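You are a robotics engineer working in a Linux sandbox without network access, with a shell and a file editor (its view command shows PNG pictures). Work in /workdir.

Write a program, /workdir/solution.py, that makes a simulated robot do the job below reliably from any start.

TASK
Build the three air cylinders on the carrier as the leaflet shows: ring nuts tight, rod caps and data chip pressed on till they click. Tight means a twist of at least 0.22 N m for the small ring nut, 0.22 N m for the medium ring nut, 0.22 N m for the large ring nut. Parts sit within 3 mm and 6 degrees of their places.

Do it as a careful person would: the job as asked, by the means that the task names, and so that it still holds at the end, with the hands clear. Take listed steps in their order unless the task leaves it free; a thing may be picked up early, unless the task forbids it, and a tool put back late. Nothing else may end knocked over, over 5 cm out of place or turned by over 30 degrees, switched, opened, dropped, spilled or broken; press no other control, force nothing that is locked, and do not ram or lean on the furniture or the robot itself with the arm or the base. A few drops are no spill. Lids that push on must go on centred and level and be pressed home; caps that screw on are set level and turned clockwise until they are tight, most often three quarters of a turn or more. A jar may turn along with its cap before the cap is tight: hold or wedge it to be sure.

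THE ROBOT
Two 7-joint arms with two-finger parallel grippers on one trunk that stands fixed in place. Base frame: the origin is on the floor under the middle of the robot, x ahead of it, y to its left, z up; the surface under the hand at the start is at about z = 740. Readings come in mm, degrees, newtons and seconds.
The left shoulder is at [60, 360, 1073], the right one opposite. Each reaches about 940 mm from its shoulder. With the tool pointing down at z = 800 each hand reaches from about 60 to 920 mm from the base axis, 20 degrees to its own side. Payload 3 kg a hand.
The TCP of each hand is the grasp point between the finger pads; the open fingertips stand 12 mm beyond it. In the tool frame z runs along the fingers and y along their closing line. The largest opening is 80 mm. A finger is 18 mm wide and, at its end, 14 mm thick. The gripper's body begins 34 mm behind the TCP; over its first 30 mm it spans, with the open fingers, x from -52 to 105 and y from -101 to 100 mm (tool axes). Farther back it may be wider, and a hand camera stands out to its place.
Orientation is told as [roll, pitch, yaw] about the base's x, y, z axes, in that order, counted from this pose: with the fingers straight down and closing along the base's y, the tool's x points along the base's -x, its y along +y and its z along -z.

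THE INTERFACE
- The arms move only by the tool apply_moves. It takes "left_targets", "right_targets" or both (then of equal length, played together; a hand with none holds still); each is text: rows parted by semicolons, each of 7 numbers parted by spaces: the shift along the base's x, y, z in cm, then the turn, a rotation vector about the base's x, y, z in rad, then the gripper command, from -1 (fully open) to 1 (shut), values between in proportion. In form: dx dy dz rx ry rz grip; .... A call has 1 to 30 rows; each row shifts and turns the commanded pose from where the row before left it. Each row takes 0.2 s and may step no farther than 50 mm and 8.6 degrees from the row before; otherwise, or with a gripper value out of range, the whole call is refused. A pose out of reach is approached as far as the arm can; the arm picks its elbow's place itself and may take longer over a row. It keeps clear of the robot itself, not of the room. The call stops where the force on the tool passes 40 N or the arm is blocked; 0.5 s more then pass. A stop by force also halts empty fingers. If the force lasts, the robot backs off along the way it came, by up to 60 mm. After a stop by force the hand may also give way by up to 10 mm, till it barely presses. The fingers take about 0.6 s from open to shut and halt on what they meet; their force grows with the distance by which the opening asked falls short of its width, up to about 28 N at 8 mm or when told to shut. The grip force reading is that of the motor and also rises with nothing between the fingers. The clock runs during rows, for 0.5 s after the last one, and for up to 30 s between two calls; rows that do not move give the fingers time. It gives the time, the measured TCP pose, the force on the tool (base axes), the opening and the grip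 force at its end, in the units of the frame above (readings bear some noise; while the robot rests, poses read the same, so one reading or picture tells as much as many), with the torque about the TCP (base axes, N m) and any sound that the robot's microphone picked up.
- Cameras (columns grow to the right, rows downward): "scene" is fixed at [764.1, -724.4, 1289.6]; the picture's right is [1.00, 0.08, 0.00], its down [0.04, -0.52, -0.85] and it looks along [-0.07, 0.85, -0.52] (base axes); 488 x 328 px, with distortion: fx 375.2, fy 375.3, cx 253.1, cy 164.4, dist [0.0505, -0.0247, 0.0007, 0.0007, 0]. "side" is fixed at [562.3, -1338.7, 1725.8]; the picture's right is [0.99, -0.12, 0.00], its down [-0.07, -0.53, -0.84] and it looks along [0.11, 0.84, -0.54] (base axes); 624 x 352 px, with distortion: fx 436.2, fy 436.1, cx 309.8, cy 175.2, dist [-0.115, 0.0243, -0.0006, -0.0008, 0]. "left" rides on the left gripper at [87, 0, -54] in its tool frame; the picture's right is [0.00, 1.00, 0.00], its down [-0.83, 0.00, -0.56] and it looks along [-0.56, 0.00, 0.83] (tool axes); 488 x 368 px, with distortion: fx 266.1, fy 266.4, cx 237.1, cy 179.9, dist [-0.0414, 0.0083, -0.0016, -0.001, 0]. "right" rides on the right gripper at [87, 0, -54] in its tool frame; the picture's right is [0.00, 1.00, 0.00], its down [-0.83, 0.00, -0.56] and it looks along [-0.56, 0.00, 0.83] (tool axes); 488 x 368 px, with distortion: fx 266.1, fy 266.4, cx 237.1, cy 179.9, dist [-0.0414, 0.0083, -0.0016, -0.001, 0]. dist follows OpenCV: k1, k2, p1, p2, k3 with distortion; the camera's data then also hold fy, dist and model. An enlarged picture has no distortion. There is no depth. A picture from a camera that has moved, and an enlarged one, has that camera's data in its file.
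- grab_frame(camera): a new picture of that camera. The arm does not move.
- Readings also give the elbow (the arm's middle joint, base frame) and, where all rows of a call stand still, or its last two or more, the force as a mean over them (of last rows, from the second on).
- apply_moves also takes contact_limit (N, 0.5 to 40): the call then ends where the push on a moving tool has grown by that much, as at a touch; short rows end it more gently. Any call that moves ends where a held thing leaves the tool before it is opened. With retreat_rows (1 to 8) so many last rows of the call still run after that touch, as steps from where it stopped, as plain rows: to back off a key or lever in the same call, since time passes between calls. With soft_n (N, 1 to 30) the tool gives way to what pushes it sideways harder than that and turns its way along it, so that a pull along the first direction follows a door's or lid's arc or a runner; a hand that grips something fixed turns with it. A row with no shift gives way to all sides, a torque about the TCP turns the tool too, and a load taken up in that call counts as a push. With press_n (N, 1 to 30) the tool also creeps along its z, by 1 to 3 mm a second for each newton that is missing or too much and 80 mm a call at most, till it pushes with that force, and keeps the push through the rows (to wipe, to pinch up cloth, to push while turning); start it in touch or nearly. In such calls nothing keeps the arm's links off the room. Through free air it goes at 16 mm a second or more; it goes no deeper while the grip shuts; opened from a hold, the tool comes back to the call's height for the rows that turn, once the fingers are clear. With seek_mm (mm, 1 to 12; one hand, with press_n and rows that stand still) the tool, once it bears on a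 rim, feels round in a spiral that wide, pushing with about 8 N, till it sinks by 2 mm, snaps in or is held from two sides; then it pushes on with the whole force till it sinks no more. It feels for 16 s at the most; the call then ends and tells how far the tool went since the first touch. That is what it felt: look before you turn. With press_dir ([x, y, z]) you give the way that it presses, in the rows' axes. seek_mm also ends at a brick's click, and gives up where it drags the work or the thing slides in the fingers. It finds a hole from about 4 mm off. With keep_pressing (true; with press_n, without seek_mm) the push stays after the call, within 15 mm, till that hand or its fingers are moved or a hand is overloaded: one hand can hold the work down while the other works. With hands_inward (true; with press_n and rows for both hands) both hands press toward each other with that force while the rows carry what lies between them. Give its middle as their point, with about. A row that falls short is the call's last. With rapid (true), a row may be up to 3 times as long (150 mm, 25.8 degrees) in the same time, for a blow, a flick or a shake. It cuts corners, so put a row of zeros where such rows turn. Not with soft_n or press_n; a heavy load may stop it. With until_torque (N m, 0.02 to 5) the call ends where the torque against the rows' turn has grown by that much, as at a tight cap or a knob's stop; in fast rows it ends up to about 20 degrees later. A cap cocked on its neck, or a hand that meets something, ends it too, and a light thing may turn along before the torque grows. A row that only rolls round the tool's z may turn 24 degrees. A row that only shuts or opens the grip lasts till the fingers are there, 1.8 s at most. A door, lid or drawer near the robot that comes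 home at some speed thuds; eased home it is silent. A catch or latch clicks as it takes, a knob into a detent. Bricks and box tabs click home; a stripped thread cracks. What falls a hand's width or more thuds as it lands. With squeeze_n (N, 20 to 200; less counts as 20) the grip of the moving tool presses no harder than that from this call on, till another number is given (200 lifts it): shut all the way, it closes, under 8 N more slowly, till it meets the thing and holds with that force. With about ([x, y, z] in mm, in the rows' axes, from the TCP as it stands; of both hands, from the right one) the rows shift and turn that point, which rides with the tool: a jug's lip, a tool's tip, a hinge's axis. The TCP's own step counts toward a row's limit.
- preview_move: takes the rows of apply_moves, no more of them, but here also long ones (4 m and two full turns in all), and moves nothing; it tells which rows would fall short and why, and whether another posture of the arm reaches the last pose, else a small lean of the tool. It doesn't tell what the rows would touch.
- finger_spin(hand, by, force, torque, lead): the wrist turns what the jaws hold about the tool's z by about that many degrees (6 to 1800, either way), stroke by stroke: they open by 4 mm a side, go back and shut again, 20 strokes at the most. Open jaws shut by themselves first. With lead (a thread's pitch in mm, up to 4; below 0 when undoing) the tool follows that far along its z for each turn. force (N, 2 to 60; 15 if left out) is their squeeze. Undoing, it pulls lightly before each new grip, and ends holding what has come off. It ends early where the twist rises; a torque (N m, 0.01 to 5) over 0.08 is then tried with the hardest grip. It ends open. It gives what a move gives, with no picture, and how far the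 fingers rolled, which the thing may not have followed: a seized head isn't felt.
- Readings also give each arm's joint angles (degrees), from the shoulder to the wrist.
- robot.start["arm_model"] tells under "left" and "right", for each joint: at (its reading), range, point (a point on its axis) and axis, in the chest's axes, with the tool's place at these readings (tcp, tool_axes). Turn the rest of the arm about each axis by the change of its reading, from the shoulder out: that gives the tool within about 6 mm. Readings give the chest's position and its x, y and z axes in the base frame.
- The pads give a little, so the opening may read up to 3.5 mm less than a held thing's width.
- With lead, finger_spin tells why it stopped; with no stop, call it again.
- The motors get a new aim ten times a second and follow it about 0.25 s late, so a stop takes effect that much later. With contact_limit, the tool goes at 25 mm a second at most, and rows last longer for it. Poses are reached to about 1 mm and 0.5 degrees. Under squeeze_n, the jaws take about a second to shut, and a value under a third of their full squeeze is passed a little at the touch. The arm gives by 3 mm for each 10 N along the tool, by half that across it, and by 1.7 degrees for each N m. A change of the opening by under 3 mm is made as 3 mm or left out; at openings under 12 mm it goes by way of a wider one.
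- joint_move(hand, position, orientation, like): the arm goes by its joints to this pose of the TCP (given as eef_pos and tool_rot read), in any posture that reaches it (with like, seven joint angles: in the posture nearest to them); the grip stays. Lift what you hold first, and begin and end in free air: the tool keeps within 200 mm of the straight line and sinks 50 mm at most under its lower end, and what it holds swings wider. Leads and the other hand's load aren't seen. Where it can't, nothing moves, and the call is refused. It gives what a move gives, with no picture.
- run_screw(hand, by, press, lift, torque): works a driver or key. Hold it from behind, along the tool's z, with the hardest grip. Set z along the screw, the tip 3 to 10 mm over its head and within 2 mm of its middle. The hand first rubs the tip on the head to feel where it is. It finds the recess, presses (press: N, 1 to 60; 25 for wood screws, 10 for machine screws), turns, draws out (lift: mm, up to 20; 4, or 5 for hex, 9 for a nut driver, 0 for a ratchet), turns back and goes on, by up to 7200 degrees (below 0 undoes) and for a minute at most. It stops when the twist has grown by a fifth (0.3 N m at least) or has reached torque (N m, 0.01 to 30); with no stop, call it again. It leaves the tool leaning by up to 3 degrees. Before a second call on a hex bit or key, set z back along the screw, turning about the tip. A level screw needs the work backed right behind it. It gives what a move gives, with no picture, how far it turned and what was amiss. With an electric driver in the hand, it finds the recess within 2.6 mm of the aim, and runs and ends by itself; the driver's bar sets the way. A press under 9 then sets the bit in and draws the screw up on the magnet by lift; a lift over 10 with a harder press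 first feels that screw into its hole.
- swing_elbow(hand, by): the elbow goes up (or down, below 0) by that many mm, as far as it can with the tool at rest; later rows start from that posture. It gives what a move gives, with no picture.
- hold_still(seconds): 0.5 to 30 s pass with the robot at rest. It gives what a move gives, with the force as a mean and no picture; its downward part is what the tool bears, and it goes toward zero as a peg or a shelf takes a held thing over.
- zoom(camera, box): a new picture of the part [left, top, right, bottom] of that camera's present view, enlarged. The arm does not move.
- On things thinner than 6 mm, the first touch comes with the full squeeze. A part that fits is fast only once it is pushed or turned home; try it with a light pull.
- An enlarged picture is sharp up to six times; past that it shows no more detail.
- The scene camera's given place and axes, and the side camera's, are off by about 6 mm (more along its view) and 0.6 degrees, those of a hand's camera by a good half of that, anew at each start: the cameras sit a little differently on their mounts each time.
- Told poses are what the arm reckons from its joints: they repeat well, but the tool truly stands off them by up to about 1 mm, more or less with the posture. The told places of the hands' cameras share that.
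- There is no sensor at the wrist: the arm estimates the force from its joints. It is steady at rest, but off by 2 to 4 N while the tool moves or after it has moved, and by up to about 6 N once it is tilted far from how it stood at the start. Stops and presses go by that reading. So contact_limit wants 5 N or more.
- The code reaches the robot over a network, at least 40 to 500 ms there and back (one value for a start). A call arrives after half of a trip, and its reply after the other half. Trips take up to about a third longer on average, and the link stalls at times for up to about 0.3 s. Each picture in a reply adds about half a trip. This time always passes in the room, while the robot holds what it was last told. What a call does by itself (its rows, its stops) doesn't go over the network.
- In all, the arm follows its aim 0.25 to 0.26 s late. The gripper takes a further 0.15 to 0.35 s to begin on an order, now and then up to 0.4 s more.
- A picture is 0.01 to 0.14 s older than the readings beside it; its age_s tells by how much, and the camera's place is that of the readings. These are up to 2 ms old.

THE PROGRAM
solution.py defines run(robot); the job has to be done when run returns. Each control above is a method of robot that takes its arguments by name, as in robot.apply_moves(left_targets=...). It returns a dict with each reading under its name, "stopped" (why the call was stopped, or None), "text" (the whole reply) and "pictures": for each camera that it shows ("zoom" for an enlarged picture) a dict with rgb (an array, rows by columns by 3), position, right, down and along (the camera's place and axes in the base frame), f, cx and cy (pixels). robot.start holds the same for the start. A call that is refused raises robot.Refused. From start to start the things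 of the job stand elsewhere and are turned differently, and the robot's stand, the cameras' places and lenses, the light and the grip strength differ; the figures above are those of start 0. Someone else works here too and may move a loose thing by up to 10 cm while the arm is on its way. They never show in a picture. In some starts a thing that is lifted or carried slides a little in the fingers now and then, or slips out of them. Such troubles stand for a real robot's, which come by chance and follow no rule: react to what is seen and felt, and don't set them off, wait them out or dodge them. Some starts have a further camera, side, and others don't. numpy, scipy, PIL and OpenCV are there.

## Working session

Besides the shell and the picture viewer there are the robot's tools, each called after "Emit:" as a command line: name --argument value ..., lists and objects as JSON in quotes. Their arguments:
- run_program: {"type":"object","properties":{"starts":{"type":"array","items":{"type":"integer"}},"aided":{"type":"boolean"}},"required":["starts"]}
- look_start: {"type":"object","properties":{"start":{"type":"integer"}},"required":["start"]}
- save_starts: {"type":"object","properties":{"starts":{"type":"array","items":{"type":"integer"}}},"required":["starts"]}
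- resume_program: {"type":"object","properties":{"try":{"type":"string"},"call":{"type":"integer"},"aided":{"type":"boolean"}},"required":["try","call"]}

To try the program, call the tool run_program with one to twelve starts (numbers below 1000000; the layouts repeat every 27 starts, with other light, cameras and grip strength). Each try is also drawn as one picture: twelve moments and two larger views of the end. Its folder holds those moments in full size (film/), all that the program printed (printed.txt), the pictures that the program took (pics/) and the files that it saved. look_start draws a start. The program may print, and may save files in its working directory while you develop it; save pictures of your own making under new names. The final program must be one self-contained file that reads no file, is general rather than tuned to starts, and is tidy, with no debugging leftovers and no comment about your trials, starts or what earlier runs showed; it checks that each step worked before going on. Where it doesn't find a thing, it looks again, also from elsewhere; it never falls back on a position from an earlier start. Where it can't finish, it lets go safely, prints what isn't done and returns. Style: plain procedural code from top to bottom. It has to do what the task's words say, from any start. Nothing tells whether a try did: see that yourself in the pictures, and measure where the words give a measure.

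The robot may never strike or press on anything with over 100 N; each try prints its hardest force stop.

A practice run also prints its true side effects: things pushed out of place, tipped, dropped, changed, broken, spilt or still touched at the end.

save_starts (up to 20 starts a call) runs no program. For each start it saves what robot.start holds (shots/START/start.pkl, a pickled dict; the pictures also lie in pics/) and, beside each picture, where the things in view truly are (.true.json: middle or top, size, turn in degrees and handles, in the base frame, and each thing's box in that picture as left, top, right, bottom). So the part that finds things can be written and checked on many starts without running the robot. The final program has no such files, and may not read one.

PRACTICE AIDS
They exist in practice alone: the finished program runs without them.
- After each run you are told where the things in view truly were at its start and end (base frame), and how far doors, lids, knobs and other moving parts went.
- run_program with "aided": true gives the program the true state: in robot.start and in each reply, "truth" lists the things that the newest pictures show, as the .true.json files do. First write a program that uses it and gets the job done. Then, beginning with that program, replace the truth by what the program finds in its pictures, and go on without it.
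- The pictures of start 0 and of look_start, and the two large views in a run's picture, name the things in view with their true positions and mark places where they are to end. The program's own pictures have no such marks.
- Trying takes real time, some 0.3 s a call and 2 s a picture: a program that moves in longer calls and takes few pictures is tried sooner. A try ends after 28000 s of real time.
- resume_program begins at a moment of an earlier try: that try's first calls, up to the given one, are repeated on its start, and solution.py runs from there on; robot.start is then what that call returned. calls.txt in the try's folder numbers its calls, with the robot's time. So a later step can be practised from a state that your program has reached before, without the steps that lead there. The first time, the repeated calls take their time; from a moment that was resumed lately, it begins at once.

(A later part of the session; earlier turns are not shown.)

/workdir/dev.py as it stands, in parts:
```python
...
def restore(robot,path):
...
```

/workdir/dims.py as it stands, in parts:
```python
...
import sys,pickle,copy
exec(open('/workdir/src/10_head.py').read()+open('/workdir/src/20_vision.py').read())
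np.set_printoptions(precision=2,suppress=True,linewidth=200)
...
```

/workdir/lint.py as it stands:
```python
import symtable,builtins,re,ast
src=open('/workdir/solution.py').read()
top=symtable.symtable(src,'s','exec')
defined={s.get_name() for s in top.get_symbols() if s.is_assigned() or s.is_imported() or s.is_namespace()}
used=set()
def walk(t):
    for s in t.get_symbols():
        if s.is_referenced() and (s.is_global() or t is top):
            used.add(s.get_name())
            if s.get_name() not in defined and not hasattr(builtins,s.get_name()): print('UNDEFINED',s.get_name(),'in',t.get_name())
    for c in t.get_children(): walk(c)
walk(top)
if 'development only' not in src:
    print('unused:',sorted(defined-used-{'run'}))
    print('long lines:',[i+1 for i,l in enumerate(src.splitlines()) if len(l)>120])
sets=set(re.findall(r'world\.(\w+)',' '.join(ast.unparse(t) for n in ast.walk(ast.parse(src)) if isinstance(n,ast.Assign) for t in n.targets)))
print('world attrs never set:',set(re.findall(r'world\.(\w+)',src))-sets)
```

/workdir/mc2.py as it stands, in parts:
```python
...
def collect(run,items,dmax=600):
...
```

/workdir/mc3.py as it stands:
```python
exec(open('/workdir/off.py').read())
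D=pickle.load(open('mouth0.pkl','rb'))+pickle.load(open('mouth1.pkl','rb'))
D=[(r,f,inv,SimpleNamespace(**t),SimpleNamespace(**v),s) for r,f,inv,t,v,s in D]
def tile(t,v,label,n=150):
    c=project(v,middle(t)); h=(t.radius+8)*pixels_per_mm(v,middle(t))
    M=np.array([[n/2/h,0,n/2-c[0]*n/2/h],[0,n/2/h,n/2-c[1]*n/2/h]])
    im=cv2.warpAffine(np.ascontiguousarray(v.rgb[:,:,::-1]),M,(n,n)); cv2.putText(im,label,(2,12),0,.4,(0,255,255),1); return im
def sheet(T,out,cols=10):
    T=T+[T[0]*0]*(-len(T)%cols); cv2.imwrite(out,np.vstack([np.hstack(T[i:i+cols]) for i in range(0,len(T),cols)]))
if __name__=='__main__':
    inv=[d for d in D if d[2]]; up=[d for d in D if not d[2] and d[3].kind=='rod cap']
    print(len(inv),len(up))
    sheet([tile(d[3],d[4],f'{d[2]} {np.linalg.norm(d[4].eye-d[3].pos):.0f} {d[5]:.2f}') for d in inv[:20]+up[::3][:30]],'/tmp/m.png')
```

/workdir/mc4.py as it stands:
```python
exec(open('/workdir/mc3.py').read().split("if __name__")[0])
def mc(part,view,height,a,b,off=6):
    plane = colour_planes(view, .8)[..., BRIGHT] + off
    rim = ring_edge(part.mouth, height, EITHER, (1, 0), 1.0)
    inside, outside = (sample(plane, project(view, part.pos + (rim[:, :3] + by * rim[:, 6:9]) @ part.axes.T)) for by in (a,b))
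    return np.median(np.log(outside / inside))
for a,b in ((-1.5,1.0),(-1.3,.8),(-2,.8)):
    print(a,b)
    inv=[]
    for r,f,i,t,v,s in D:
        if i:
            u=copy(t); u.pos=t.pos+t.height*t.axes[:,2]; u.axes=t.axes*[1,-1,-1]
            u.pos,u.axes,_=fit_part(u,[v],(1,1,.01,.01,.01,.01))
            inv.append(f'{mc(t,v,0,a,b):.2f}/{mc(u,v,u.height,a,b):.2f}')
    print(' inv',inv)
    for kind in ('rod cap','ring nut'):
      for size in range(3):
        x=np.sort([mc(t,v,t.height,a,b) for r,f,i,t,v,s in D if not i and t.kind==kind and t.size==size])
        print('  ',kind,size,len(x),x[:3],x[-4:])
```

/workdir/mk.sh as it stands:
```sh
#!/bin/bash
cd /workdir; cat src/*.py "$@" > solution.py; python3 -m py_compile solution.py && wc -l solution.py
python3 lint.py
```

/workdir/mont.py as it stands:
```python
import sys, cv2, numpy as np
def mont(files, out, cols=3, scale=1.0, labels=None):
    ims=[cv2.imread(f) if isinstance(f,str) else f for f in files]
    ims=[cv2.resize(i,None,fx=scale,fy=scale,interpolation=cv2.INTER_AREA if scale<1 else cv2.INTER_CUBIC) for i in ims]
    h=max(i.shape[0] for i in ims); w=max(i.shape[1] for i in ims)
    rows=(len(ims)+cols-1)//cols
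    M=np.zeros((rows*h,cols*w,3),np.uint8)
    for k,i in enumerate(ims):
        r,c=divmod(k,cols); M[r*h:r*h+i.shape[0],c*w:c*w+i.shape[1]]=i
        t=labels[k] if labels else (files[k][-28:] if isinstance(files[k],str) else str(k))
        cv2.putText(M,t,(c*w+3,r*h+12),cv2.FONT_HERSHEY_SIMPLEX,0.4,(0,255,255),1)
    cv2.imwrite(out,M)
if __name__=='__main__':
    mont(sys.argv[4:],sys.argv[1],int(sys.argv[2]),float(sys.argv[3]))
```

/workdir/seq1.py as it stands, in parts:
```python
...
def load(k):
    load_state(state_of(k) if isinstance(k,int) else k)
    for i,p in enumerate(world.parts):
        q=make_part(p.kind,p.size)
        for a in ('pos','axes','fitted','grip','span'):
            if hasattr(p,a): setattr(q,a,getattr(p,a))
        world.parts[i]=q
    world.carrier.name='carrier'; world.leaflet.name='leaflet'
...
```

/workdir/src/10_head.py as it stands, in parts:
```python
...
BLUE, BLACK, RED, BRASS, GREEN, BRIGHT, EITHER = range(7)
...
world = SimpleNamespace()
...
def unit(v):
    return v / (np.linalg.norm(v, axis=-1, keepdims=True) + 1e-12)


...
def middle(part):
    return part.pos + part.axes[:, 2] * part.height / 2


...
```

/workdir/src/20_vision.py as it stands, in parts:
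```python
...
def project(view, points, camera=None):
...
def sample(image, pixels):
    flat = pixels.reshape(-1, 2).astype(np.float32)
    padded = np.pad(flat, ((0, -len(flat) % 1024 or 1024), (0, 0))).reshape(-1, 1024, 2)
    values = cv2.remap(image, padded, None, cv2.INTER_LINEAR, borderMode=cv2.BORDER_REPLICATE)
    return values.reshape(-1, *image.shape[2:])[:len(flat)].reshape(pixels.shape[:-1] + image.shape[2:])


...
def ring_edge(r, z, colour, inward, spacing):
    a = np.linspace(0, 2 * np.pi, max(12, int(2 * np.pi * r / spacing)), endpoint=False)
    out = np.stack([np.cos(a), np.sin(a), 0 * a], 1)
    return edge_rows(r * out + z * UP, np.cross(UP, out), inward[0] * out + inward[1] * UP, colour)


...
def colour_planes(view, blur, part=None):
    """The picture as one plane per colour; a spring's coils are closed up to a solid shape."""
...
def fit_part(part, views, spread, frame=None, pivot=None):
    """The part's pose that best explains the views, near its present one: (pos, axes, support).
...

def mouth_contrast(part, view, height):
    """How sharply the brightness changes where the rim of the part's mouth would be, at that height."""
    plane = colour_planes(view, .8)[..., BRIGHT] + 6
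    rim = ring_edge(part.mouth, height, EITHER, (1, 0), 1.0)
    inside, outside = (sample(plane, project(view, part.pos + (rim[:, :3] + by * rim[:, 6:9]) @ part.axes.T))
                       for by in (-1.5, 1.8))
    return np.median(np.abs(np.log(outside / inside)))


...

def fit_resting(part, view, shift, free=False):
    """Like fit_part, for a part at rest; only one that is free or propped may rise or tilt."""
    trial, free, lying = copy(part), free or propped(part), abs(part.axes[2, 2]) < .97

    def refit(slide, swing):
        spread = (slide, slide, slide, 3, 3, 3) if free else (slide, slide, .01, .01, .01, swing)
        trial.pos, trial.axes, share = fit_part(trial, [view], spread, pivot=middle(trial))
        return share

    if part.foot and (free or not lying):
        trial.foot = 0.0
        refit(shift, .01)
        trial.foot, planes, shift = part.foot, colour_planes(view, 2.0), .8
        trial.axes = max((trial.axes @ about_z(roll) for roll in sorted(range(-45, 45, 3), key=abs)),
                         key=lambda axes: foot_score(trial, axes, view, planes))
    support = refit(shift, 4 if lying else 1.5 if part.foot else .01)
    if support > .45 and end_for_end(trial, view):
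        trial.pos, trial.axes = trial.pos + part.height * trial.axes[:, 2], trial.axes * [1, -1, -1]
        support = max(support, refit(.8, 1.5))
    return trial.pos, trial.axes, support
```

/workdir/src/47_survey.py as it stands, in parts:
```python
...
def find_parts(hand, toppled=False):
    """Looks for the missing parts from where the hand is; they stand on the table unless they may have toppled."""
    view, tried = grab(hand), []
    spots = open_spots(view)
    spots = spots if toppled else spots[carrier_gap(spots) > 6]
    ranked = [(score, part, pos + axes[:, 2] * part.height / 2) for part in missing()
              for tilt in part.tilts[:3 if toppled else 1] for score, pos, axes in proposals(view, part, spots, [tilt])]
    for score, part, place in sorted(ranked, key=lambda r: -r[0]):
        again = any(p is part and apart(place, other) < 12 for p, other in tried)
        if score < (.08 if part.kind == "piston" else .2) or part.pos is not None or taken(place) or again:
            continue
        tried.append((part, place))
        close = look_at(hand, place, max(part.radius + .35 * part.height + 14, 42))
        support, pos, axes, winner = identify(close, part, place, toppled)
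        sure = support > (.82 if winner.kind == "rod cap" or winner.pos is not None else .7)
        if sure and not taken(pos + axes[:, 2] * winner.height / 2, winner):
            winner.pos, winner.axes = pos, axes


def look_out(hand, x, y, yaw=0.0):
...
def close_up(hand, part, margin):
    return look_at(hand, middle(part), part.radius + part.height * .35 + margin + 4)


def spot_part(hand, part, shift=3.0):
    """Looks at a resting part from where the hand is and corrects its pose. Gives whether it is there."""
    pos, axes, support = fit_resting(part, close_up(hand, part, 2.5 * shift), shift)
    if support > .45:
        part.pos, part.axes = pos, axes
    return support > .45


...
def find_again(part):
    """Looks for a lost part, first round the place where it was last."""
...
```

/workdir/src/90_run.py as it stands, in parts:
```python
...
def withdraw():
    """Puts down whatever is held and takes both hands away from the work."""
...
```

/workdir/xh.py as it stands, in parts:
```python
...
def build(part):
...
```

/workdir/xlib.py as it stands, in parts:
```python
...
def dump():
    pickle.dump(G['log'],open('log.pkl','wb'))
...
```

```bash
cd /workdir && sed -i '1a world.leaflet=None; world.parts=[]' mc4.py && python3 mc4.py; grep -h "ring nut.*'tilt': 1[78]" runs/02[57]_start2/log.txt | cut -c1-140 | sort | uniq | head -4; ls runs/027_start2 runs/025_start2 | head -60
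```

```text
-1.5 1.0
 inv ['1.72/0.69', '1.21/0.13', '0.35/0.29', '1.04/0.28', '0.32/0.19', '1.17/0.37', '0.35/0.18', '2.15/1.25', '0.82/0.60', '0.47/-0.06', '0.27/-0.03']
   rod cap 0 41 [-0.04 -0.03 -0.02] [0.   0.01 0.01 0.03]
   rod cap 1 40 [-0.06 -0.06 -0.06] [0.03 0.04 0.06 0.07]
   rod cap 2 35 [-0.03 -0.03 -0.03] [0.02 0.02 0.03 0.04]
   ring nut 0 33 [-0.04 -0.02 -0.02] [0.   0.   0.   0.01]
   ring nut 1 23 [-0.03 -0.02 -0.02] [0.   0.01 0.01 0.01]
   ring nut 2 34 [-0.03 -0.02 -0.01] [0. 0. 0. 0.]
-1.3 0.8
 inv ['1.49/0.57', '0.95/0.15', '0.27/0.18', '0.76/0.26', '0.24/0.12', '0.93/0.35', '0.23/0.12', '1.83/1.04', '0.74/0.48', '0.43/-0.06', '0.20/-0.02']
   rod cap 0 41 [-0.03 -0.02 -0.02] [0.01 0.01 0.01 0.03]
   rod cap 1 40 [-0.07 -0.07 -0.03] [0.03 0.04 0.04 0.06]
   rod cap 2 35 [-0.03 -0.03 -0.02] [0.02 0.02 0.02 0.02]
   ring nut 0 33 [-0.02 -0.02 -0.01] [0.   0.   0.   0.01]
   ring nut 1 23 [-0.02 -0.02 -0.02] [0.   0.01 0.01 0.01]
   ring nut 2 34 [-0.02 -0.01 -0.01] [0. 0. 0. 0.]
-2 0.8
 inv ['1.62/0.89', '1.00/0.18', '0.42/0.21', '0.81/0.38', '0.45/0.22', '0.90/0.40', '0.40/0.21', '1.84/1.82', '0.87/0.69', '0.57/-0.00', '0.21/-0.03']
   rod cap 0 41 [-0.03 -0.03 -0.02] [0.01 0.01 0.01 0.04]
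   rod cap 1 40 [-0.09 -0.07 -0.07] [0.03 0.05 0.06 0.09]
   rod cap 2 35 [-0.03 -0.03 -0.03] [0.02 0.02 0.02 0.03]
   ring nut 0 33 [-0.04 -0.02 -0.02] [0.   0.   0.   0.01]
   ring nut 1 23 [-0.03 -0.03 -0.02] [0.   0.   0.01 0.01]
   ring nut 2 34 [-0.03 -0.02 -0.01] [0.   0.   0.01 0.01]
   T {'name': 'medium ring nut', 'centre': [582.0, 580.0, 748.0], 'size': [49.0, 49.0, 16.0], 'yaw': 117.0, 'tilt': 180, 'foot_top_z': [740.
   T {'name': 'medium ring nut', 'centre': [604.0, 570.0, 748.0], 'size': [49.0, 49.0, 16.0], 'yaw': -140.0, 'tilt': 180, 'foot_top_z': [740
runs/025_start2:
calls.txt
film
film.png
fits
log.txt
pics
printed.txt
solution.py
state_lost99.pkl
state_survey.pkl
state_trouble83.pkl

runs/027_start2:
calls.txt
film
film.png
fits
log.txt
pics
printed.txt
solution.py
state_lost97.pkl
state_survey.pkl
state_trouble137.pkl
state_trouble81.pkl
sum.txt
```

```bash
cd /workdir && python3 - <<'EOF'
exec(open('/workdir/mc2.py').read().split("if __name__")[0])
out=[]
for r in ('025_start2','027_start2'): out+=collect(r,[('medium ring nut',(582,580),1),('medium ring nut',(604,570),1)])
print(len(out)); pickle.dump(out,open('mouth2.pkl','wb'))
EOF
sed -i "s|+pickle.load(open('mouth1.pkl','rb'))|+pickle.load(open('mouth1.pkl','rb'))+pickle.load(open('mouth2.pkl','rb'))|" mc3.py
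cat > mc4.py <<'EOF'
exec(open('/workdir/mc3.py').read().split("if __name__")[0])
world.leaflet=None; world.parts=[]
def mc(part,view,height,b,q,blur):
    plane = colour_planes(view, blur)[..., BRIGHT] + 6
    pts = np.vstack([ring_edge(part.mouth+by, height, EITHER, (1, 0), 1.0)[:,:3] for by in np.linspace(-3.5,b,6)])
    lo,hi=np.percentile(sample(plane, project(view, part.pos + pts @ part.axes.T)),[q,100-q])
    return np.log(hi/lo)
def flipped(t,v):
    u=copy(t); u.pos=t.pos+t.height*t.axes[:,2]; u.axes=t.axes*[1,-1,-1]
    u.pos,u.axes,u.sup=fit_part(u,[v],(1,1,.01,.01,.01,.01)); return u
F=[flipped(t,v) for r,f,i,t,v,s in D]
for args in ((.5,12,1.5),(.8,15,2.5),(0,10,2)):
    print(args)
    print(' inv',[f'{t.kind[-3:]} {mc(t,v,0,*args):.2f}/{mc(u,v,u.height,*args):.2f}' for (r,f,i,t,v,s),u in zip(D,F) if i])
    for kind in ('rod cap','ring nut'):
      for size in range(3):
        x=np.sort([[mc(t,v,t.height,*args),mc(u,v,0,*args)] for (r,f,i,t,v,s),u in zip(D,F) if not i and t.kind==kind and t.size==size],0)
        print('  ',kind,size,len(x),np.median(x,0),x[-4:,0],x[-4:,1])
sheet([tile(d[3],d[4],f'{d[2]} {np.linalg.norm(d[4].eye-d[3].pos):.0f} {d[5]:.2f} {u.sup:.2f}') for d,u in zip(D,F) if d[3].kind=='ring nut' and d[2]][:10]+[tile(d[3],d[4],f'{d[2]} {np.linalg.norm(d[4].eye-d[3].pos):.0f} {d[5]:.2f} {u.sup:.2f}') for d,u in zip(D,F) if d[3].kind=='ring nut' and not d[2]][::5][:20],'/tmp/m.png')
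EOF
python3 mc4.py
```

```text
1
(0.5, 12, 1.5)
 inv ['cap 1.54/1.95', 'cap 1.14/1.35', 'cap 0.56/0.86', 'cap 1.11/1.29', 'cap 0.55/0.66', 'cap 1.12/1.39', 'cap 0.52/0.60', 'cap 2.05/2.24', 'cap 0.89/1.05', 'cap 1.11/1.00', 'cap 0.71/0.55', 'nut 1.63/1.63']
   rod cap 0 41 [0.05 0.05] [0.21 0.23 0.25 0.42] [0.19 0.2  0.21 0.42]
   rod cap 1 40 [0.17 0.16] [0.37 0.37 0.44 0.54] [0.38 0.42 0.55 0.55]
   rod cap 2 35 [0.12 0.12] [0.38 0.4  0.51 0.57] [0.36 0.4  0.49 0.54]
   ring nut 0 33 [0.17 0.17] [0.49 0.49 0.49 0.52] [0.47 0.49 0.49 0.52]
   ring nut 1 23 [0.28 0.28] [0.61 0.63 0.66 0.74] [0.61 0.61 0.66 0.73]
   ring nut 2 34 [0.42 0.41] [0.82 0.85 0.88 0.97] [0.83 0.85 0.87 0.97]
(0.8, 15, 2.5)
 inv ['cap 1.62/1.90', 'cap 1.13/1.36', 'cap 0.55/0.86', 'cap 0.97/1.27', 'cap 0.53/0.64', 'cap 1.08/1.38', 'cap 0.51/0.59', 'cap 2.07/2.17', 'cap 0.90/1.02', 'cap 0.96/0.92', 'cap 0.56/0.51', 'nut 1.55/1.54']
   rod cap 0 41 [0.05 0.07] [0.2  0.21 0.23 0.37] [0.18 0.18 0.18 0.39]
   rod cap 1 40 [0.19 0.18] [0.38 0.44 0.56 0.69] [0.36 0.39 0.47 0.5 ]
   rod cap 2 35 [0.11 0.11] [0.36 0.37 0.49 0.56] [0.35 0.36 0.46 0.52]
   ring nut 0 33 [0.16 0.16] [0.43 0.46 0.46 0.47] [0.43 0.46 0.46 0.47]
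   ring nut 1 23 [0.25 0.25] [0.58 0.59 0.63 0.67] [0.57 0.59 0.63 0.67]
   ring nut 2 34 [0.39 0.39] [0.77 0.79 0.82 0.92] [0.77 0.79 0.81 0.91]
(0, 10, 2)
 inv ['cap 1.43/1.86', 'cap 1.05/1.32', 'cap 0.51/0.84', 'cap 0.95/1.24', 'cap 0.50/0.64', 'cap 1.04/1.33', 'cap 0.47/0.58', 'cap 2.00/2.17', 'cap 0.75/1.02', 'cap 1.16/1.06', 'cap 0.74/0.59', 'nut 1.75/1.72']
   rod cap 0 41 [0.05 0.05] [0.2  0.23 0.24 0.45] [0.18 0.19 0.2  0.42]
   rod cap 1 40 [0.17 0.14] [0.36 0.4  0.42 0.55] [0.37 0.4  0.41 0.55]
   rod cap 2 35 [0.12 0.12] [0.39 0.39 0.52 0.57] [0.33 0.41 0.51 0.55]
   ring nut 0 33 [0.17 0.17] [0.51 0.53 0.53 0.55] [0.51 0.53 0.53 0.55]
   ring nut 1 23 [0.28 0.28] [0.63 0.63 0.67 0.79] [0.62 0.62 0.67 0.78]
   ring nut 2 34 [0.45 0.45] [0.86 0.89 0.89 1.02] [0.86 0.88 0.89 1.01]
```

View /tmp/m.png

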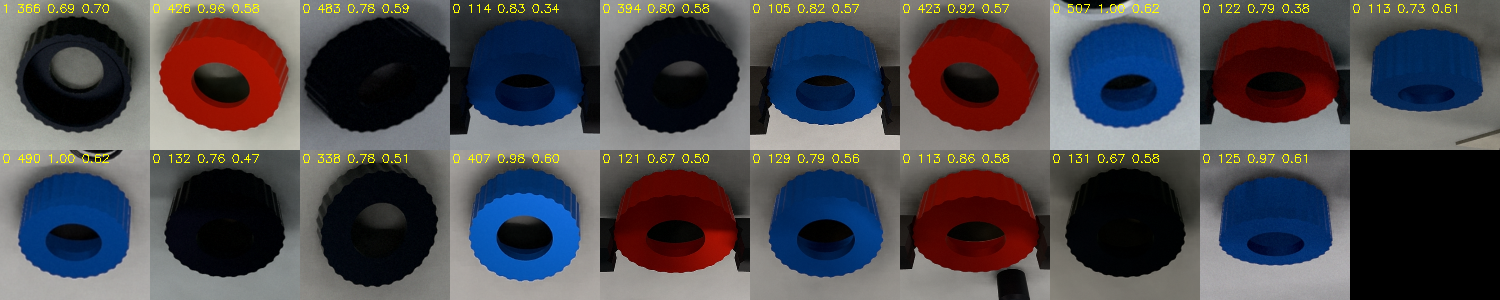

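```bash
cd /workdir && cat > mc4.py <<'EOF'
exec(open('/workdir/mc3.py').read().split("if __name__")[0])
world.leaflet=None; world.parts=[]
def mc(part,view,height,a,b,off=6):
    plane = colour_planes(view, .8)[..., BRIGHT] + off
    rim = ring_edge(part.mouth, height, EITHER, (1, 0), 1.0)
    inside, outside = (sample(plane, project(view, part.pos + (rim[:, :3] + by * rim[:, 6:9]) @ part.axes.T)) for by in (a,b))
    return np.median(np.log(outside / inside))
def flipped(t,v):
    u=copy(t); u.pos=t.pos+t.height*t.axes[:,2]; u.axes=t.axes*[1,-1,-1]
    u.pos,u.axes,u.sup=fit_part(u,[v],(1,1,.01,.01,.01,.01)); return u
F=[flipped(t,v) for r,f,i,t,v,s in D]
for args in ((-1.5,1.0),(-1.5,1.5),(-2,1.3)):
    print(args)
    print(' inv',[f'{t.kind[-3:]} {mc(t,v,0,*args):.2f}/{mc(u,v,u.height,*args):.2f} s{s:.2f}/{u.sup:.2f}' for (r,f,i,t,v,s),u in zip(D,F) if i])
    for kind in ('rod cap','ring nut'):
      for size in range(3):
        x=np.sort([[mc(t,v,t.height,*args),mc(u,v,0,*args),u.sup-s] for (r,f,i,t,v,s),u in zip(D,F) if not i and t.kind==kind and t.size==size],0)
        print('  ',kind,size,len(x),np.median(x,0),x[-4:,0],x[-4:,1],x[-4:,2])
EOF
python3 mc4.py
```

```text
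(-1.5, 1.0)
 inv ['cap 1.72/0.69 s1.00/1.00', 'cap 1.21/0.13 s1.00/0.95', 'cap 0.35/0.29 s0.85/0.80', 'cap 1.04/0.28 s1.00/0.71', 'cap 0.32/0.19 s0.79/0.56', 'cap 1.17/0.37 s1.00/0.72', 'cap 0.35/0.18 s0.81/0.62', 'cap 2.15/1.25 s1.00/1.00', 'cap 0.82/0.60 s1.00/1.00', 'cap 0.47/-0.06 s1.00/0.78', 'cap 0.27/-0.03 s0.92/0.64', 'nut 0.91/0.85 s0.69/0.70']
   rod cap 0 41 [-0.    0.   -0.01] [0.   0.01 0.01 0.03] [0.04 0.05 0.06 0.06] [0. 0. 0. 0.]
   rod cap 1 40 [ 0.01 -0.01 -0.03] [0.03 0.04 0.06 0.07] [0.04 0.05 0.07 0.08] [0. 0. 0. 0.]
   rod cap 2 35 [ 0.01  0.   -0.16] [0.02 0.02 0.03 0.04] [0.05 0.07 0.08 0.1 ] [-0.01 -0.01 -0.01  0.  ]
   ring nut 0 33 [-0.   -0.   -0.38] [0.   0.   0.   0.01] [0.   0.   0.01 0.01] [-0.21 -0.17 -0.16 -0.11]
   ring nut 1 23 [-0.01 -0.01 -0.26] [0.   0.01 0.01 0.01] [0.01 0.01 0.01 0.02] [-0.18 -0.15 -0.13 -0.09]
   ring nut 2 34 [-0.   -0.   -0.35] [0. 0. 0. 0.] [0.   0.   0.   0.01] [-0.17 -0.17 -0.16 -0.12]
(-1.5, 1.5)
 inv ['cap 1.92/1.07 s1.00/1.00', 'cap 1.29/0.31 s1.00/0.95', 'cap 0.36/0.29 s0.85/0.80', 'cap 1.26/0.38 s1.00/0.71', 'cap 0.35/0.29 s0.79/0.56', 'cap 1.32/0.42 s1.00/0.72', 'cap 0.38/0.30 s0.81/0.62', 'cap 2.42/1.55 s1.00/1.00', 'cap 0.93/0.74 s1.00/1.00', 'cap 0.50/-0.02 s1.00/0.78', 'cap 0.27/-0.03 s0.92/0.64', 'nut 1.35/1.32 s0.69/0.70']
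   rod cap 0 41 [-0.    0.   -0.01] [0.07 0.07 0.09 0.09] [0.05 0.06 0.07 0.08] [0. 0. 0. 0.]
   rod cap 1 40 [ 0.07 -0.02 -0.03] [0.14 0.16 0.16 0.16] [0.04 0.05 0.05 0.07] [0. 0. 0. 0.]
   rod cap 2 35 [ 0.05  0.   -0.16] [0.14 0.15 0.16 0.18] [0.08 0.08 0.1  0.1 ] [-0.01 -0.01 -0.01  0.  ]
   ring nut 0 33 [-0.   -0.   -0.38] [0.   0.   0.01 0.01] [0.   0.01 0.01 0.02] [-0.21 -0.17 -0.16 -0.11]
   ring nut 1 23 [-0.   -0.01 -0.26] [0.01 0.01 0.01 0.02] [0.01 0.01 0.01 0.02] [-0.18 -0.15 -0.13 -0.09]
   ring nut 2 34 [-0.   -0.   -0.35] [0. 0. 0. 0.] [0. 0. 0. 0.] [-0.17 -0.17 -0.16 -0.12]
(-2, 1.3)
 inv ['cap 1.94/1.11 s1.00/1.00', 'cap 1.32/0.33 s1.00/0.95', 'cap 0.42/0.32 s0.85/0.80', 'cap 1.26/0.40 s1.00/0.71', 'cap 0.42/0.23 s0.79/0.56', 'cap 1.34/0.42 s1.00/0.72', 'cap 0.41/0.25 s0.81/0.62', 'cap 2.38/2.12 s1.00/1.00', 'cap 1.02/0.74 s1.00/1.00', 'cap 0.58/0.03 s1.00/0.78', 'cap 0.27/-0.01 s0.92/0.64', 'nut 1.22/1.19 s0.69/0.70']
   rod cap 0 41 [-0.    0.   -0.01] [0.02 0.03 0.03 0.05] [0.06 0.06 0.06 0.06] [0. 0. 0. 0.]
   rod cap 1 40 [ 0.02 -0.02 -0.03] [0.1  0.11 0.11 0.14] [0.04 0.05 0.07 0.09] [0. 0. 0. 0.]
   rod cap 2 35 [ 0.02  0.   -0.16] [0.07 0.07 0.07 0.08] [0.07 0.09 0.1  0.11] [-0.01 -0.01 -0.01  0.  ]
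   ring nut 0 33 [-0.   -0.   -0.38] [0.   0.   0.01 0.01] [0.   0.01 0.01 0.01] [-0.21 -0.17 -0.16 -0.11]
   ring nut 1 23 [-0.01 -0.01 -0.26] [0.01 0.01 0.01 0.02] [0.   0.01 0.01 0.02] [-0.18 -0.15 -0.13 -0.09]
   ring nut 2 34 [-0.   -0.   -0.35] [0.   0.   0.   0.01] [0.   0.   0.   0.01] [-0.17 -0.17 -0.16 -0.12]
```

```bash
cd /workdir && python3 - <<'EOF'
s=open('src/20_vision.py').read()
a=s.index('def mouth_contrast('); b=s.index('def fit_resting(')
s=s[:a]+s[b:]
a=s.index('    support = refit(shift, 4 if lying')
s=s[:a]+'''    support = refit(shift, 4 if lying else 1.5 if part.foot else .01)
    return trial.pos, trial.axes, support


def mouth_contrast(part, view):
    """How much darker the view is just inside the rim of the part's mouth than just outside it."""
    plane, rim = colour_planes(view, .8)[..., BRIGHT] + 6, ring_edge(part.mouth, 0, EITHER, (1, 0), 1.0)
    inside, outside = (sample(plane, project(view, part.pos + (rim[:, :3] + by * rim[:, 6:9]) @ part.axes.T))
                       for by in (-1.5, 1.0))
    return np.median(np.log(outside / inside))


def tell_ends(part, view):
    """Turns a resting part's pose end for end if the view shows that its mouth is at the other end."""
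    facing = unit(view.eye - middle(part)) @ part.axes[:, 2]
    if part.mouth and abs(facing) > .35:
        turned = copy(part)
        turned.pos, turned.axes = part.pos + part.height * part.axes[:, 2], part.axes * [1, -1, -1]
        turned.pos, turned.axes, _ = fit_resting(turned, view, 1.0)
        if mouth_contrast(turned, view) > .2 if facing > 0 else mouth_contrast(part, view) < .1:
            part.pos, part.axes = turned.pos, turned.axes


'''
open('src/20_vision.py','w').write(s)
s=open('src/47_survey.py').read()
s=s.replace("""            winner.pos, winner.axes = pos, axes
""","""            winner.pos, winner.axes = pos, axes
            tell_ends(winner, close)
""")
s=s.replace("""    pos, axes, support = fit_resting(part, close_up(hand, part, 2.5 * shift), shift)
    if support > .45:
        part.pos, part.axes = pos, axes
    return support > .45
""","""    view = close_up(hand, part, 2.5 * shift)
    pos, axes, support = fit_resting(part, view, shift)
    if support > .45:
        part.pos, part.axes = pos, axes
        if world.opening[hand] and not part.fitted:
            tell_ends(part, view)
    return support > .45
""")
open('src/47_survey.py','w').write(s)
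EOF
./mk.sh
cat > xr.py <<'EOF'
# ---- resume from a saved state that matches the robot's time
import glob
def job(robot):
    S=os.getcwd().split('_start')[1]; now=robot.start['time_s']; cands=[]
    for f in glob.glob(f'/workdir/runs/*_start{S}/state_*.pkl'):
        d=os.path.dirname(f)
        if d==os.getcwd() or not os.path.exists(d+'/calls.txt'): continue
        try: calls=pickle.load(open(f,'rb'))[1]
        except Exception: continue
        for l in open(d+'/calls.txt'):
            w=l.replace(':',' ').split()
            if w and w[0]==str(calls):
                t=[float(x) for x in re.findall(r'([\d.]+) ?s\b',l)]
                if t: cands.append((abs(t[0]-now),'lost' not in f,f))
    cands.sort(); print(now,cands[:3]); f=cands[0][2]
    restore(robot,f[len('/workdir/runs/'):]); DEV.verbose=True
    todo=[p for p in world.parts if not p.fitted]
    if 'lost' in f:
        name=next(l for l in open(os.path.dirname(f)+'/log.txt') if l.startswith('!!! LOST') and f'[{DEV.calls}]' in l)[9:].split(' [')[0]
        for p in world.parts:
            if p.pos is None or p.pos[0]<400: p.pos=np.array([300.,900,740]); p.fitted=True
        todo=[P(name)]
        try: find_again(P(name))
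        except Trouble as t: print('stopped:',t); return
    try:
        for p in todo[:XR_COUNT]: build(p)
    except Trouble as t: print('stopped:',t)
    withdraw()
import re
XR_COUNT=1
EOF
head -5 runs/031_start15/calls.txt; sed -n 79,83p runs/031_start15/calls.txt
```

```text
1801 solution.py
unused: []
long lines: []
world attrs never set: set()
1 0.1 s grab_frame
2 4.5 s apply_moves
3 7.7 s apply_moves
4 7.8 s zoom
5 8.0 s zoom
79 102.7 s zoom
80 105.5 s apply_moves
81 105.6 s grab_frame
82 107.3 s apply_moves
83 110.3 s apply_moves
```

```bash
cd /workdir && ./mk.sh dev.py xd.py xr.py
```

```text
1935 solution.py
world attrs never set: set()
```

Emit:
resume_program --try "031_start15" --call 80 --aided true

```text
start 15: the program ran to its end; ended at 524 s after 118 calls; force stops 0; side effects: none; picture: runs/032_start15/film.png
truly, at the start (base frame, mm): small barrel middle [854.0, 353.0, 771.0], turned -124.0 degrees; small piston middle [540.0, -2.0, 788.0], turned -90.0 degrees; small spring middle [619.0, 450.0, 757.0], turned -83.0 degrees; small guide bush middle [551.0, 422.0, 751.0], turned -87.0 degrees; medium barrel middle [860.0, -27.0, 771.0], turned -82.0 degrees; medium piston middle [607.0, 310.0, 788.0], turned -67.0 degrees; medium spring middle [650.0, -122.0, 757.0], turned -82.0 degrees; medium guide bush middle [639.0, 379.0, 751.0], turned -71.0 degrees; large barrel middle [643.0, 10.0, 771.0], turned -92.0 degrees; large piston middle [719.0, 351.0, 788.0], turned -70.0 degrees; large spring middle [614.0, -182.0, 757.0], turned -116.0 degrees; large guide bush middle [809.0, 476.0, 751.0], turned -108.0 degrees; small ring nut middle [892.0, -114.0, 748.0], turned -58.0 degrees; small rod cap middle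 [564.0, -208.0, 748.0], turned -126.0 degrees; medium ring nut middle [588.0, 566.0, 748.0], turned -105.0 degrees; medium rod cap middle [838.0, -221.0, 748.0], turned -70.0 degrees
truly, at the end (base frame, mm): small barrel middle [766.0, 242.0, 783.0], turned -90.0 degrees; small piston middle [540.0, -2.0, 788.0], turned -90.0 degrees; small spring middle [619.0, 450.0, 757.0], turned -83.0 degrees; small guide bush middle [551.0, 422.0, 751.0], turned -87.0 degrees; medium barrel middle [860.0, -27.0, 771.0], turned -82.0 degrees; medium piston middle [607.0, 310.0, 788.0], turned -67.0 degrees; medium spring middle [650.0, -122.0, 757.0], turned -82.0 degrees; medium guide bush middle [639.0, 379.0, 751.0], turned -71.0 degrees; large barrel middle [643.0, 10.0, 771.0], turned -92.0 degrees; large piston middle [719.0, 351.0, 788.0], turned -70.0 degrees; large spring middle [614.0, -182.0, 757.0], turned -116.0 degrees; large guide bush middle [809.0, 476.0, 751.0], turned -108.0 degrees; small ring nut middle [892.0, -114.0, 748.0], turned -58.0 degrees; small rod cap middle [564.0, -208.0, 748.0], turned -126.0 degrees; medium ring nut middle [588.0, 566.0, 748.0], turned -105.0 degrees; medium rod cap middle [838.0, -221.0, 748.0], turned -70.0 degrees
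!!! LOST small barrel [767.09 243.92 783.36] [80] t=105.5 [767.5 244.1 840.8   9.7   0.2] F=[0.8, -3.0, 0.1] M=[0.27, 0.09, -0.1] j=[7, 46, 3, 85, -3, 49, 21] w=46.8 gf=0
cpu 327
```

```bash
cd /workdir; grep -v "^   fit" runs/032_start15/log.txt | cut -c1-220; grep -c "^   fit" runs/032_start15/log.txt; sed -n '80,$p' runs/032_start15/calls.txt | tr '\n' ';'
```

```text
105.5 [(0.0, False, '/workdir/runs/031_start15/state_lost80.pkl'), (10.299999999999997, True, '/workdir/runs/028_start15/state_small_barrel.pkl'), (12.0, True, '/workdir/runs/028_start15/state_data_chip.pkl')]
!!! LOST small barrel [767.09 243.92 783.36] [80] t=105.5 [767.5 244.1 840.8   9.7   0.2] F=[0.8, -3.0, 0.1] M=[0.27, 0.09, -0.1] j=[7, 46, 3, 85, -3, 49, 21] w=46.8 gf=0.1  [80] t=105.5 [ 471.1 -499.2 1019.4   -0.2    0
== state lost80 at call 80
   T {'name': 'small barrel', 'centre': [801.0, 286.0, 783.0], 'size': [35.0, 35.0, 62.0], 'yaw': -104.0, 'tilt': 0, 'foot_top_z': [752.0, 814.0]}
!! LOOKED ROUND [767.09 243.92 783.36]
!!! FOUND small barrel [801.41 288.04 779.21] [0.01 0.   1.  ]
PICKED left small barrel room 30 [ 0.71 -0.6  57.58] [189] t=509.4 [800.  285.9 823.5  -3.1   0.2] F=[1.1, -2.7, -1.6] M=[0.2, 0.18, -0.05] j=[-6, 54, 16, 75, -16, 53, 11] w=31.8 gf=22.7 
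LINED small barrel [-0.09  0.12 24.74] [ 0.8  -0.58 57.47] [192] t=513.8 [765.  243.  821.8  11.5   0.3] F=[0.4, -2.7, 2.6] M=[0.13, 0.09, -0.14] j=[-3, 48, 15, 85, -15, 48, 29] w=31.8 gf=23.3 
CENTRED 20 [0. 0.] [-0.09  0.12 24.74]
LOW 1.1 [ 0.71 -0.08 12.34] [193] t=516.0 [765.8 242.8 809.4  11.5   0.3] F=[-0.4, -2.5, 2.7] M=[0.19, 0.09, -0.07] j=[-2, 50, 15, 85, -16, 47, 29] w=31.8 gf=23.0 
LETGO left tilt 1 wound 21 bend 48 [195] t=518.3 [764.9 242.6 830.1  12.    0.3] F=[-1.1, -2.9, 1.7] M=[0.13, 0.03, -0.1] j=[-3, 47, 15, 86, -15, 49, 30] w=42.8 gf=0.0 
== state small_barrel at call 197
718
80 105.5 s apply_moves;81 105.6 s grab_frame;82 107.3 s apply_moves;83 110.3 s apply_moves;84 110.5 s zoom;85 111.6 s apply_moves;86 111.7 s grab_frame;87 118.0 s zoom;88 122.2 s zoom;89 126.4 s zoom;90 130.4 s zoom;91 134.5 s zoom;92 139.1 s zoom;93 145.6 s apply_moves;94 145.7 s grab_frame;95 152.8 s zoom;96 156.9 s zoom;97 161.0 s zoom;98 165.2 s zoom;99 169.2 s zoom;100 176.9 s apply_moves;101 177.0 s grab_frame;102 182.6 s zoom;103 186.5 s zoom;104 190.3 s zoom;105 193.9 s zoom;106 197.5 s zoom;107 204.5 s apply_moves;108 204.6 s grab_frame;109 208.4 s zoom;110 211.8 s zoom;111 215.4 s zoom;112 219.3 s zoom;113 223.2 s zoom;114 229.1 s apply_moves;115 229.2 s grab_frame;116 232.6 s zoom;117 236.4 s zoom;118 240.2 s zoom;119 244.1 s zoom;120 247.9 s zoom;121 255.2 s apply_moves;122 258.5 s apply_moves;123 258.6 s grab_frame;124 262.5 s zoom;125 266.3 s zoom;126 269.9 s zoom;127 274.0 s zoom;128 278.0 s zoom;129 284.4 s apply_moves;130 284.5 s grab_frame;131 290.1 s zoom;132 294.0 s zoom;133 297.8 s zoom;134 301.5 s zoom;135 309.4 s apply_moves;136 311.4 s apply_moves;137 311.6 s grab_frame;138 317.8 s zoom;139 321.7 s zoom;140 325.4 s zoom;141 329.4 s zoom;142 333.3 s zoom;143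 339.4 s apply_moves;144 342.1 s apply_moves;145 342.2 s grab_frame;146 347.5 s zoom;147 351.3 s zoom;148 355.2 s zoom;149 358.8 s zoom;150 363.0 s zoom;151 367.0 s zoom;152 373.4 s apply_moves;153 376.8 s apply_moves;154 376.9 s grab_frame;155 384.1 s zoom;156 388.1 s zoom;157 392.2 s zoom;158 396.1 s zoom;159 404.1 s apply_moves;160 404.2 s grab_frame;161 412.3 s zoom;162 416.4 s zoom;163 420.2 s zoom;164 424.1 s zoom;165 427.9 s zoom;166 434.8 s apply_moves;167 437.7 s apply_moves;168 437.8 s grab_frame;169 446.6 s zoom;170 451.4 s zoom;171 455.7 s zoom;172 459.8 s zoom;173 463.8 s zoom;174 466.6 s zoom;175 473.6 s apply_moves;176 476.8 s apply_moves;177 476.9 s grab_frame;178 481.8 s zoom;179 485.8 s zoom;180 490.2 s zoom;181 494.5 s zoom;182 499.2 s preview_move;183 502.0 s apply_moves;184 502.1 s zoom;185 505.4 s apply_moves;186 507.1 s apply_moves;187 507.2 s zoom;188 509.4 s apply_moves;189 509.6 s zoom;190 511.9 s apply_moves;191 512.1 s zoom;192 513.8 s apply_moves;193 516.0 s apply_moves;194 517.0 s apply_moves;195 518.3 s apply_moves;196 518.4 s zoom;197 518.7 s zoom;198 524.0 s apply_moves;
```

```bash
cd /workdir && ls runs/032_start15/pics/*.png | head -30 | xargs -n1 basename | tr '\n' ' '; python3 mont.py /tmp/m.png 4 0.75 $(ls runs/032_start15/pics/*.png | grep -E "left|zoom" | sed -n 1,16p); grep "^   fit" runs/032_start15/log.txt | sed -n 1,40p | cut -c1-150
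```

```text
098_scene.png 101_zoom.png 104_left.png 105_zoom.png 107_zoom.png 108_zoom.png 110_zoom.png 111_zoom.png 113_zoom.png 116_left.png 117_zoom.png 118_zoom.png 120_zoom.png 121_zoom.png 123_zoom.png 126_left.png 127_zoom.png 128_zoom.png 130_zoom.png 131_zoom.png 132_zoom.png 135_left.png 136_zoom.png 138_zoom.png 139_zoom.png 140_zoom.png 141_zoom.png 144_left.png 145_zoom.png 146_zoom.png    fit 12 large piston sup=0.94 pos=[718.29 351.39 739.58] d=[-0.26 -0.46  0.  ] tilt=[0. 0.] yaw=-166.8
   fit 13 small barrel sup=0.41 pos=[810.81 287.94 739.58] d=[0.81 0.44 0.  ] tilt=[-0.  0.] yaw=-170.0
   fit 14 small barrel sup=0.42 pos=[810.9  287.93 739.58] d=[ 0.09 -0.    0.  ] tilt=[-0.  0.] yaw=161.1
   fit 15 small barrel sup=0.32 pos=[791.74 283.98 757.16] d=[ 0.24 -1.03 -0.  ] tilt=[56.12 11.5 ] yaw=-168.4
   fit 16 small barrel sup=0.54 pos=[806.17 287.02 740.01] d=[-3.83 -0.48  0.43] tilt=[3.02 0.95] yaw=-170.0
   fit 17 small barrel sup=0.49 pos=[807.28 289.07 740.57] d=[1.11 2.06 0.55] tilt=[ 1.69 -0.23] yaw=165.7
   fit 18 small barrel sup=0.37 pos=[851.34 303.54 750.77] d=[ 0.66  0.78 -1.12] tilt=[-38.49 -13.54] yaw=-160.6
   fit 19 small barrel sup=0.30 pos=[850.94 302.48 750.05] d=[-0.4  -1.06 -0.72] tilt=[-37.56 -10.69] yaw=-134.1
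   fit 20 small barrel sup=0.41 pos=[818.58 278.21 786.14] d=[-1.03  0.77  1.27] tilt=[-46.94  14.57] yaw=-17.4
   fit 21 small barrel sup=0.44 pos=[819.13 278.96 786.62] d=[0.55 0.75 0.48] tilt=[-47.38  11.7 ] yaw=-3.7
   fit 22 small barrel sup=0.33 pos=[767.64 284.85 795.92] d=[1.53 2.16 0.83] tilt=[38.74 -3.28] yaw=176.9
   fit 23 small barrel sup=0.22 pos=[767.09 284.63 795.39] d=[-0.55 -0.22 -0.53] tilt=[39.89 -2.75] yaw=-160.3
   fit 24 small barrel sup=0.17 pos=[879.15 286.31 739.58] d=[-0.85  0.31 -0.  ] tilt=[-0.  0.] yaw=-172.6
   fit 25 small barrel sup=0.13 pos=[879.12 286.38 739.58] d=[-0.03  0.07 -0.  ] tilt=[0. 0.] yaw=169.5
   fit 26 small barrel sup=0.23 pos=[910.87 307.32 757.16] d=[-1.11 -0.8  -0.  ] tilt=[-56.28 -10.7 ] yaw=10.8
   fit 27 small barrel sup=0.26 pos=[839.86 274.61 748.35] d=[-1.45  1.04  0.07] tilt=[28.76  9.23] yaw=18.6
   fit 28 small barrel sup=0.20 pos=[839.75 274.68 748.37] d=[-0.11  0.08  0.02] tilt=[28.85  9.21] yaw=46.1
   fit 29 small barrel sup=0.36 pos=[893.95 303.74 758.09] d=[ 0.49 -0.11  1.71] tilt=[-54.52 -11.63] yaw=-169.8
   fit 30 small barrel sup=0.37 pos=[893.98 303.72 758.16] d=[ 0.03 -0.02  0.07] tilt=[-54.54 -11.62] yaw=-156.6
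   fit 31 small barrel sup=0.33 pos=[911.48 307.04 754.91] d=[-1.01 -1.07 -2.08] tilt=[-56.36 -10.29] yaw=-169.4
   fit 32 small barrel sup=0.33 pos=[910.48 306.64 751.98] d=[-1.01 -0.4  -2.93] tilt=[-56.14 -10.05] yaw=-85.9
   fit 33 small barrel sup=0.20 pos=[856.67 273.37 803.25] d=[ 0.38 -0.03  0.51] tilt=[ 0.77 24.36] yaw=-88.7
   fit 34 small barrel sup=0.16 pos=[856.25 273.34 803.07] d=[-0.42 -0.03 -0.18] tilt=[ 1.37 24.4 ] yaw=-124.9
   fit 35 small barrel sup=0.32 pos=[810.28 288.42 739.58] d=[ 1.28 -0.08  0.  ] tilt=[ 0. -0.] yaw=-169.7
   fit 36 small barrel sup=0.40 pos=[810.78 287.95 739.58] d=[ 0.5  -0.47  0.  ] tilt=[-0. -0.] yaw=162.6
   fit 37 small barrel sup=0.33 pos=[791.7  284.14 757.16] d=[-0.29 -0.44 -0.  ] tilt=[56.16 11.31] yaw=-168.6
   fit 38 small barrel sup=0.54 pos=[793.37 285.57 746.25] d=[-0.33  5.83  2.17] tilt=[9.67 1.73] yaw=31.9
   fit 39 small barrel sup=0.46 pos=[793.55 285.73 746.54] d=[0.18 0.16 0.29] tilt=[9.26 1.53] yaw=40.0
   fit 40 small barrel sup=0.42 pos=[851.14 290.6  749.23] d=[-1.27  0.06 -2.65] tilt=[-38.4   -0.36] yaw=-178.6
   fit 41 small barrel sup=0.39 pos=[850.68 291.77 749.26] d=[-0.46  1.18  0.03] tilt=[-37.75  -0.82] yaw=174.7
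   fit 42 small barrel sup=0.38 pos=[790.67 286.15 772.5 ] d=[-0.36  1.43  0.93] tilt=[53.83  8.69] yaw=-169.9
   fit 43 small barrel sup=0.41 pos=[790.96 285.52 772.66] d=[ 0.29 -0.63  0.16] tilt=[53.62  9.35] yaw=138.3
   fit 44 small barrel sup=0.47 pos=[775.83 283.04 794.39] d=[-0.79 -0.26 -0.7 ] tilt=[40.5   1.26] yaw=176.6
   fit 45 small barrel sup=0.38 pos=[775.46 284.   794.07] d=[-0.37  0.96 -0.32] tilt=[40.99  0.42] yaw=161.5
   fit 46 small barrel sup=0.42 pos=[806.02 288.4  739.58] d=[-0.48 -1.1  -0.  ] tilt=[-0. -0.] yaw=-169.4
   fit 47 small barrel sup=0.44 pos=[806.56 288.51 739.58] d=[ 0.53  0.11 -0.  ] tilt=[-0.  0.] yaw=160.7
   fit 48 small barrel sup=0.24 pos=[760.29 287.87 757.16] d=[-0.35  1.27 -0.  ] tilt=[57.2   3.14] yaw=-176.9
   fit 49 small barrel sup=0.39 pos=[793.97 283.62 744.27] d=[0.25 2.91 0.18] tilt=[12.09  4.87] yaw=32.3
   fit 50 small barrel sup=0.47 pos=[796.08 285.19 744.23] d=[ 2.11  1.57 -0.03] tilt=[8.34 2.38] yaw=4.4
   fit 51 small barrel sup=0.32 pos=[759.6  271.15 753.38] d=[-0.15  2.54 -1.27] tilt=[45.68 17.43] yaw=22.8
```

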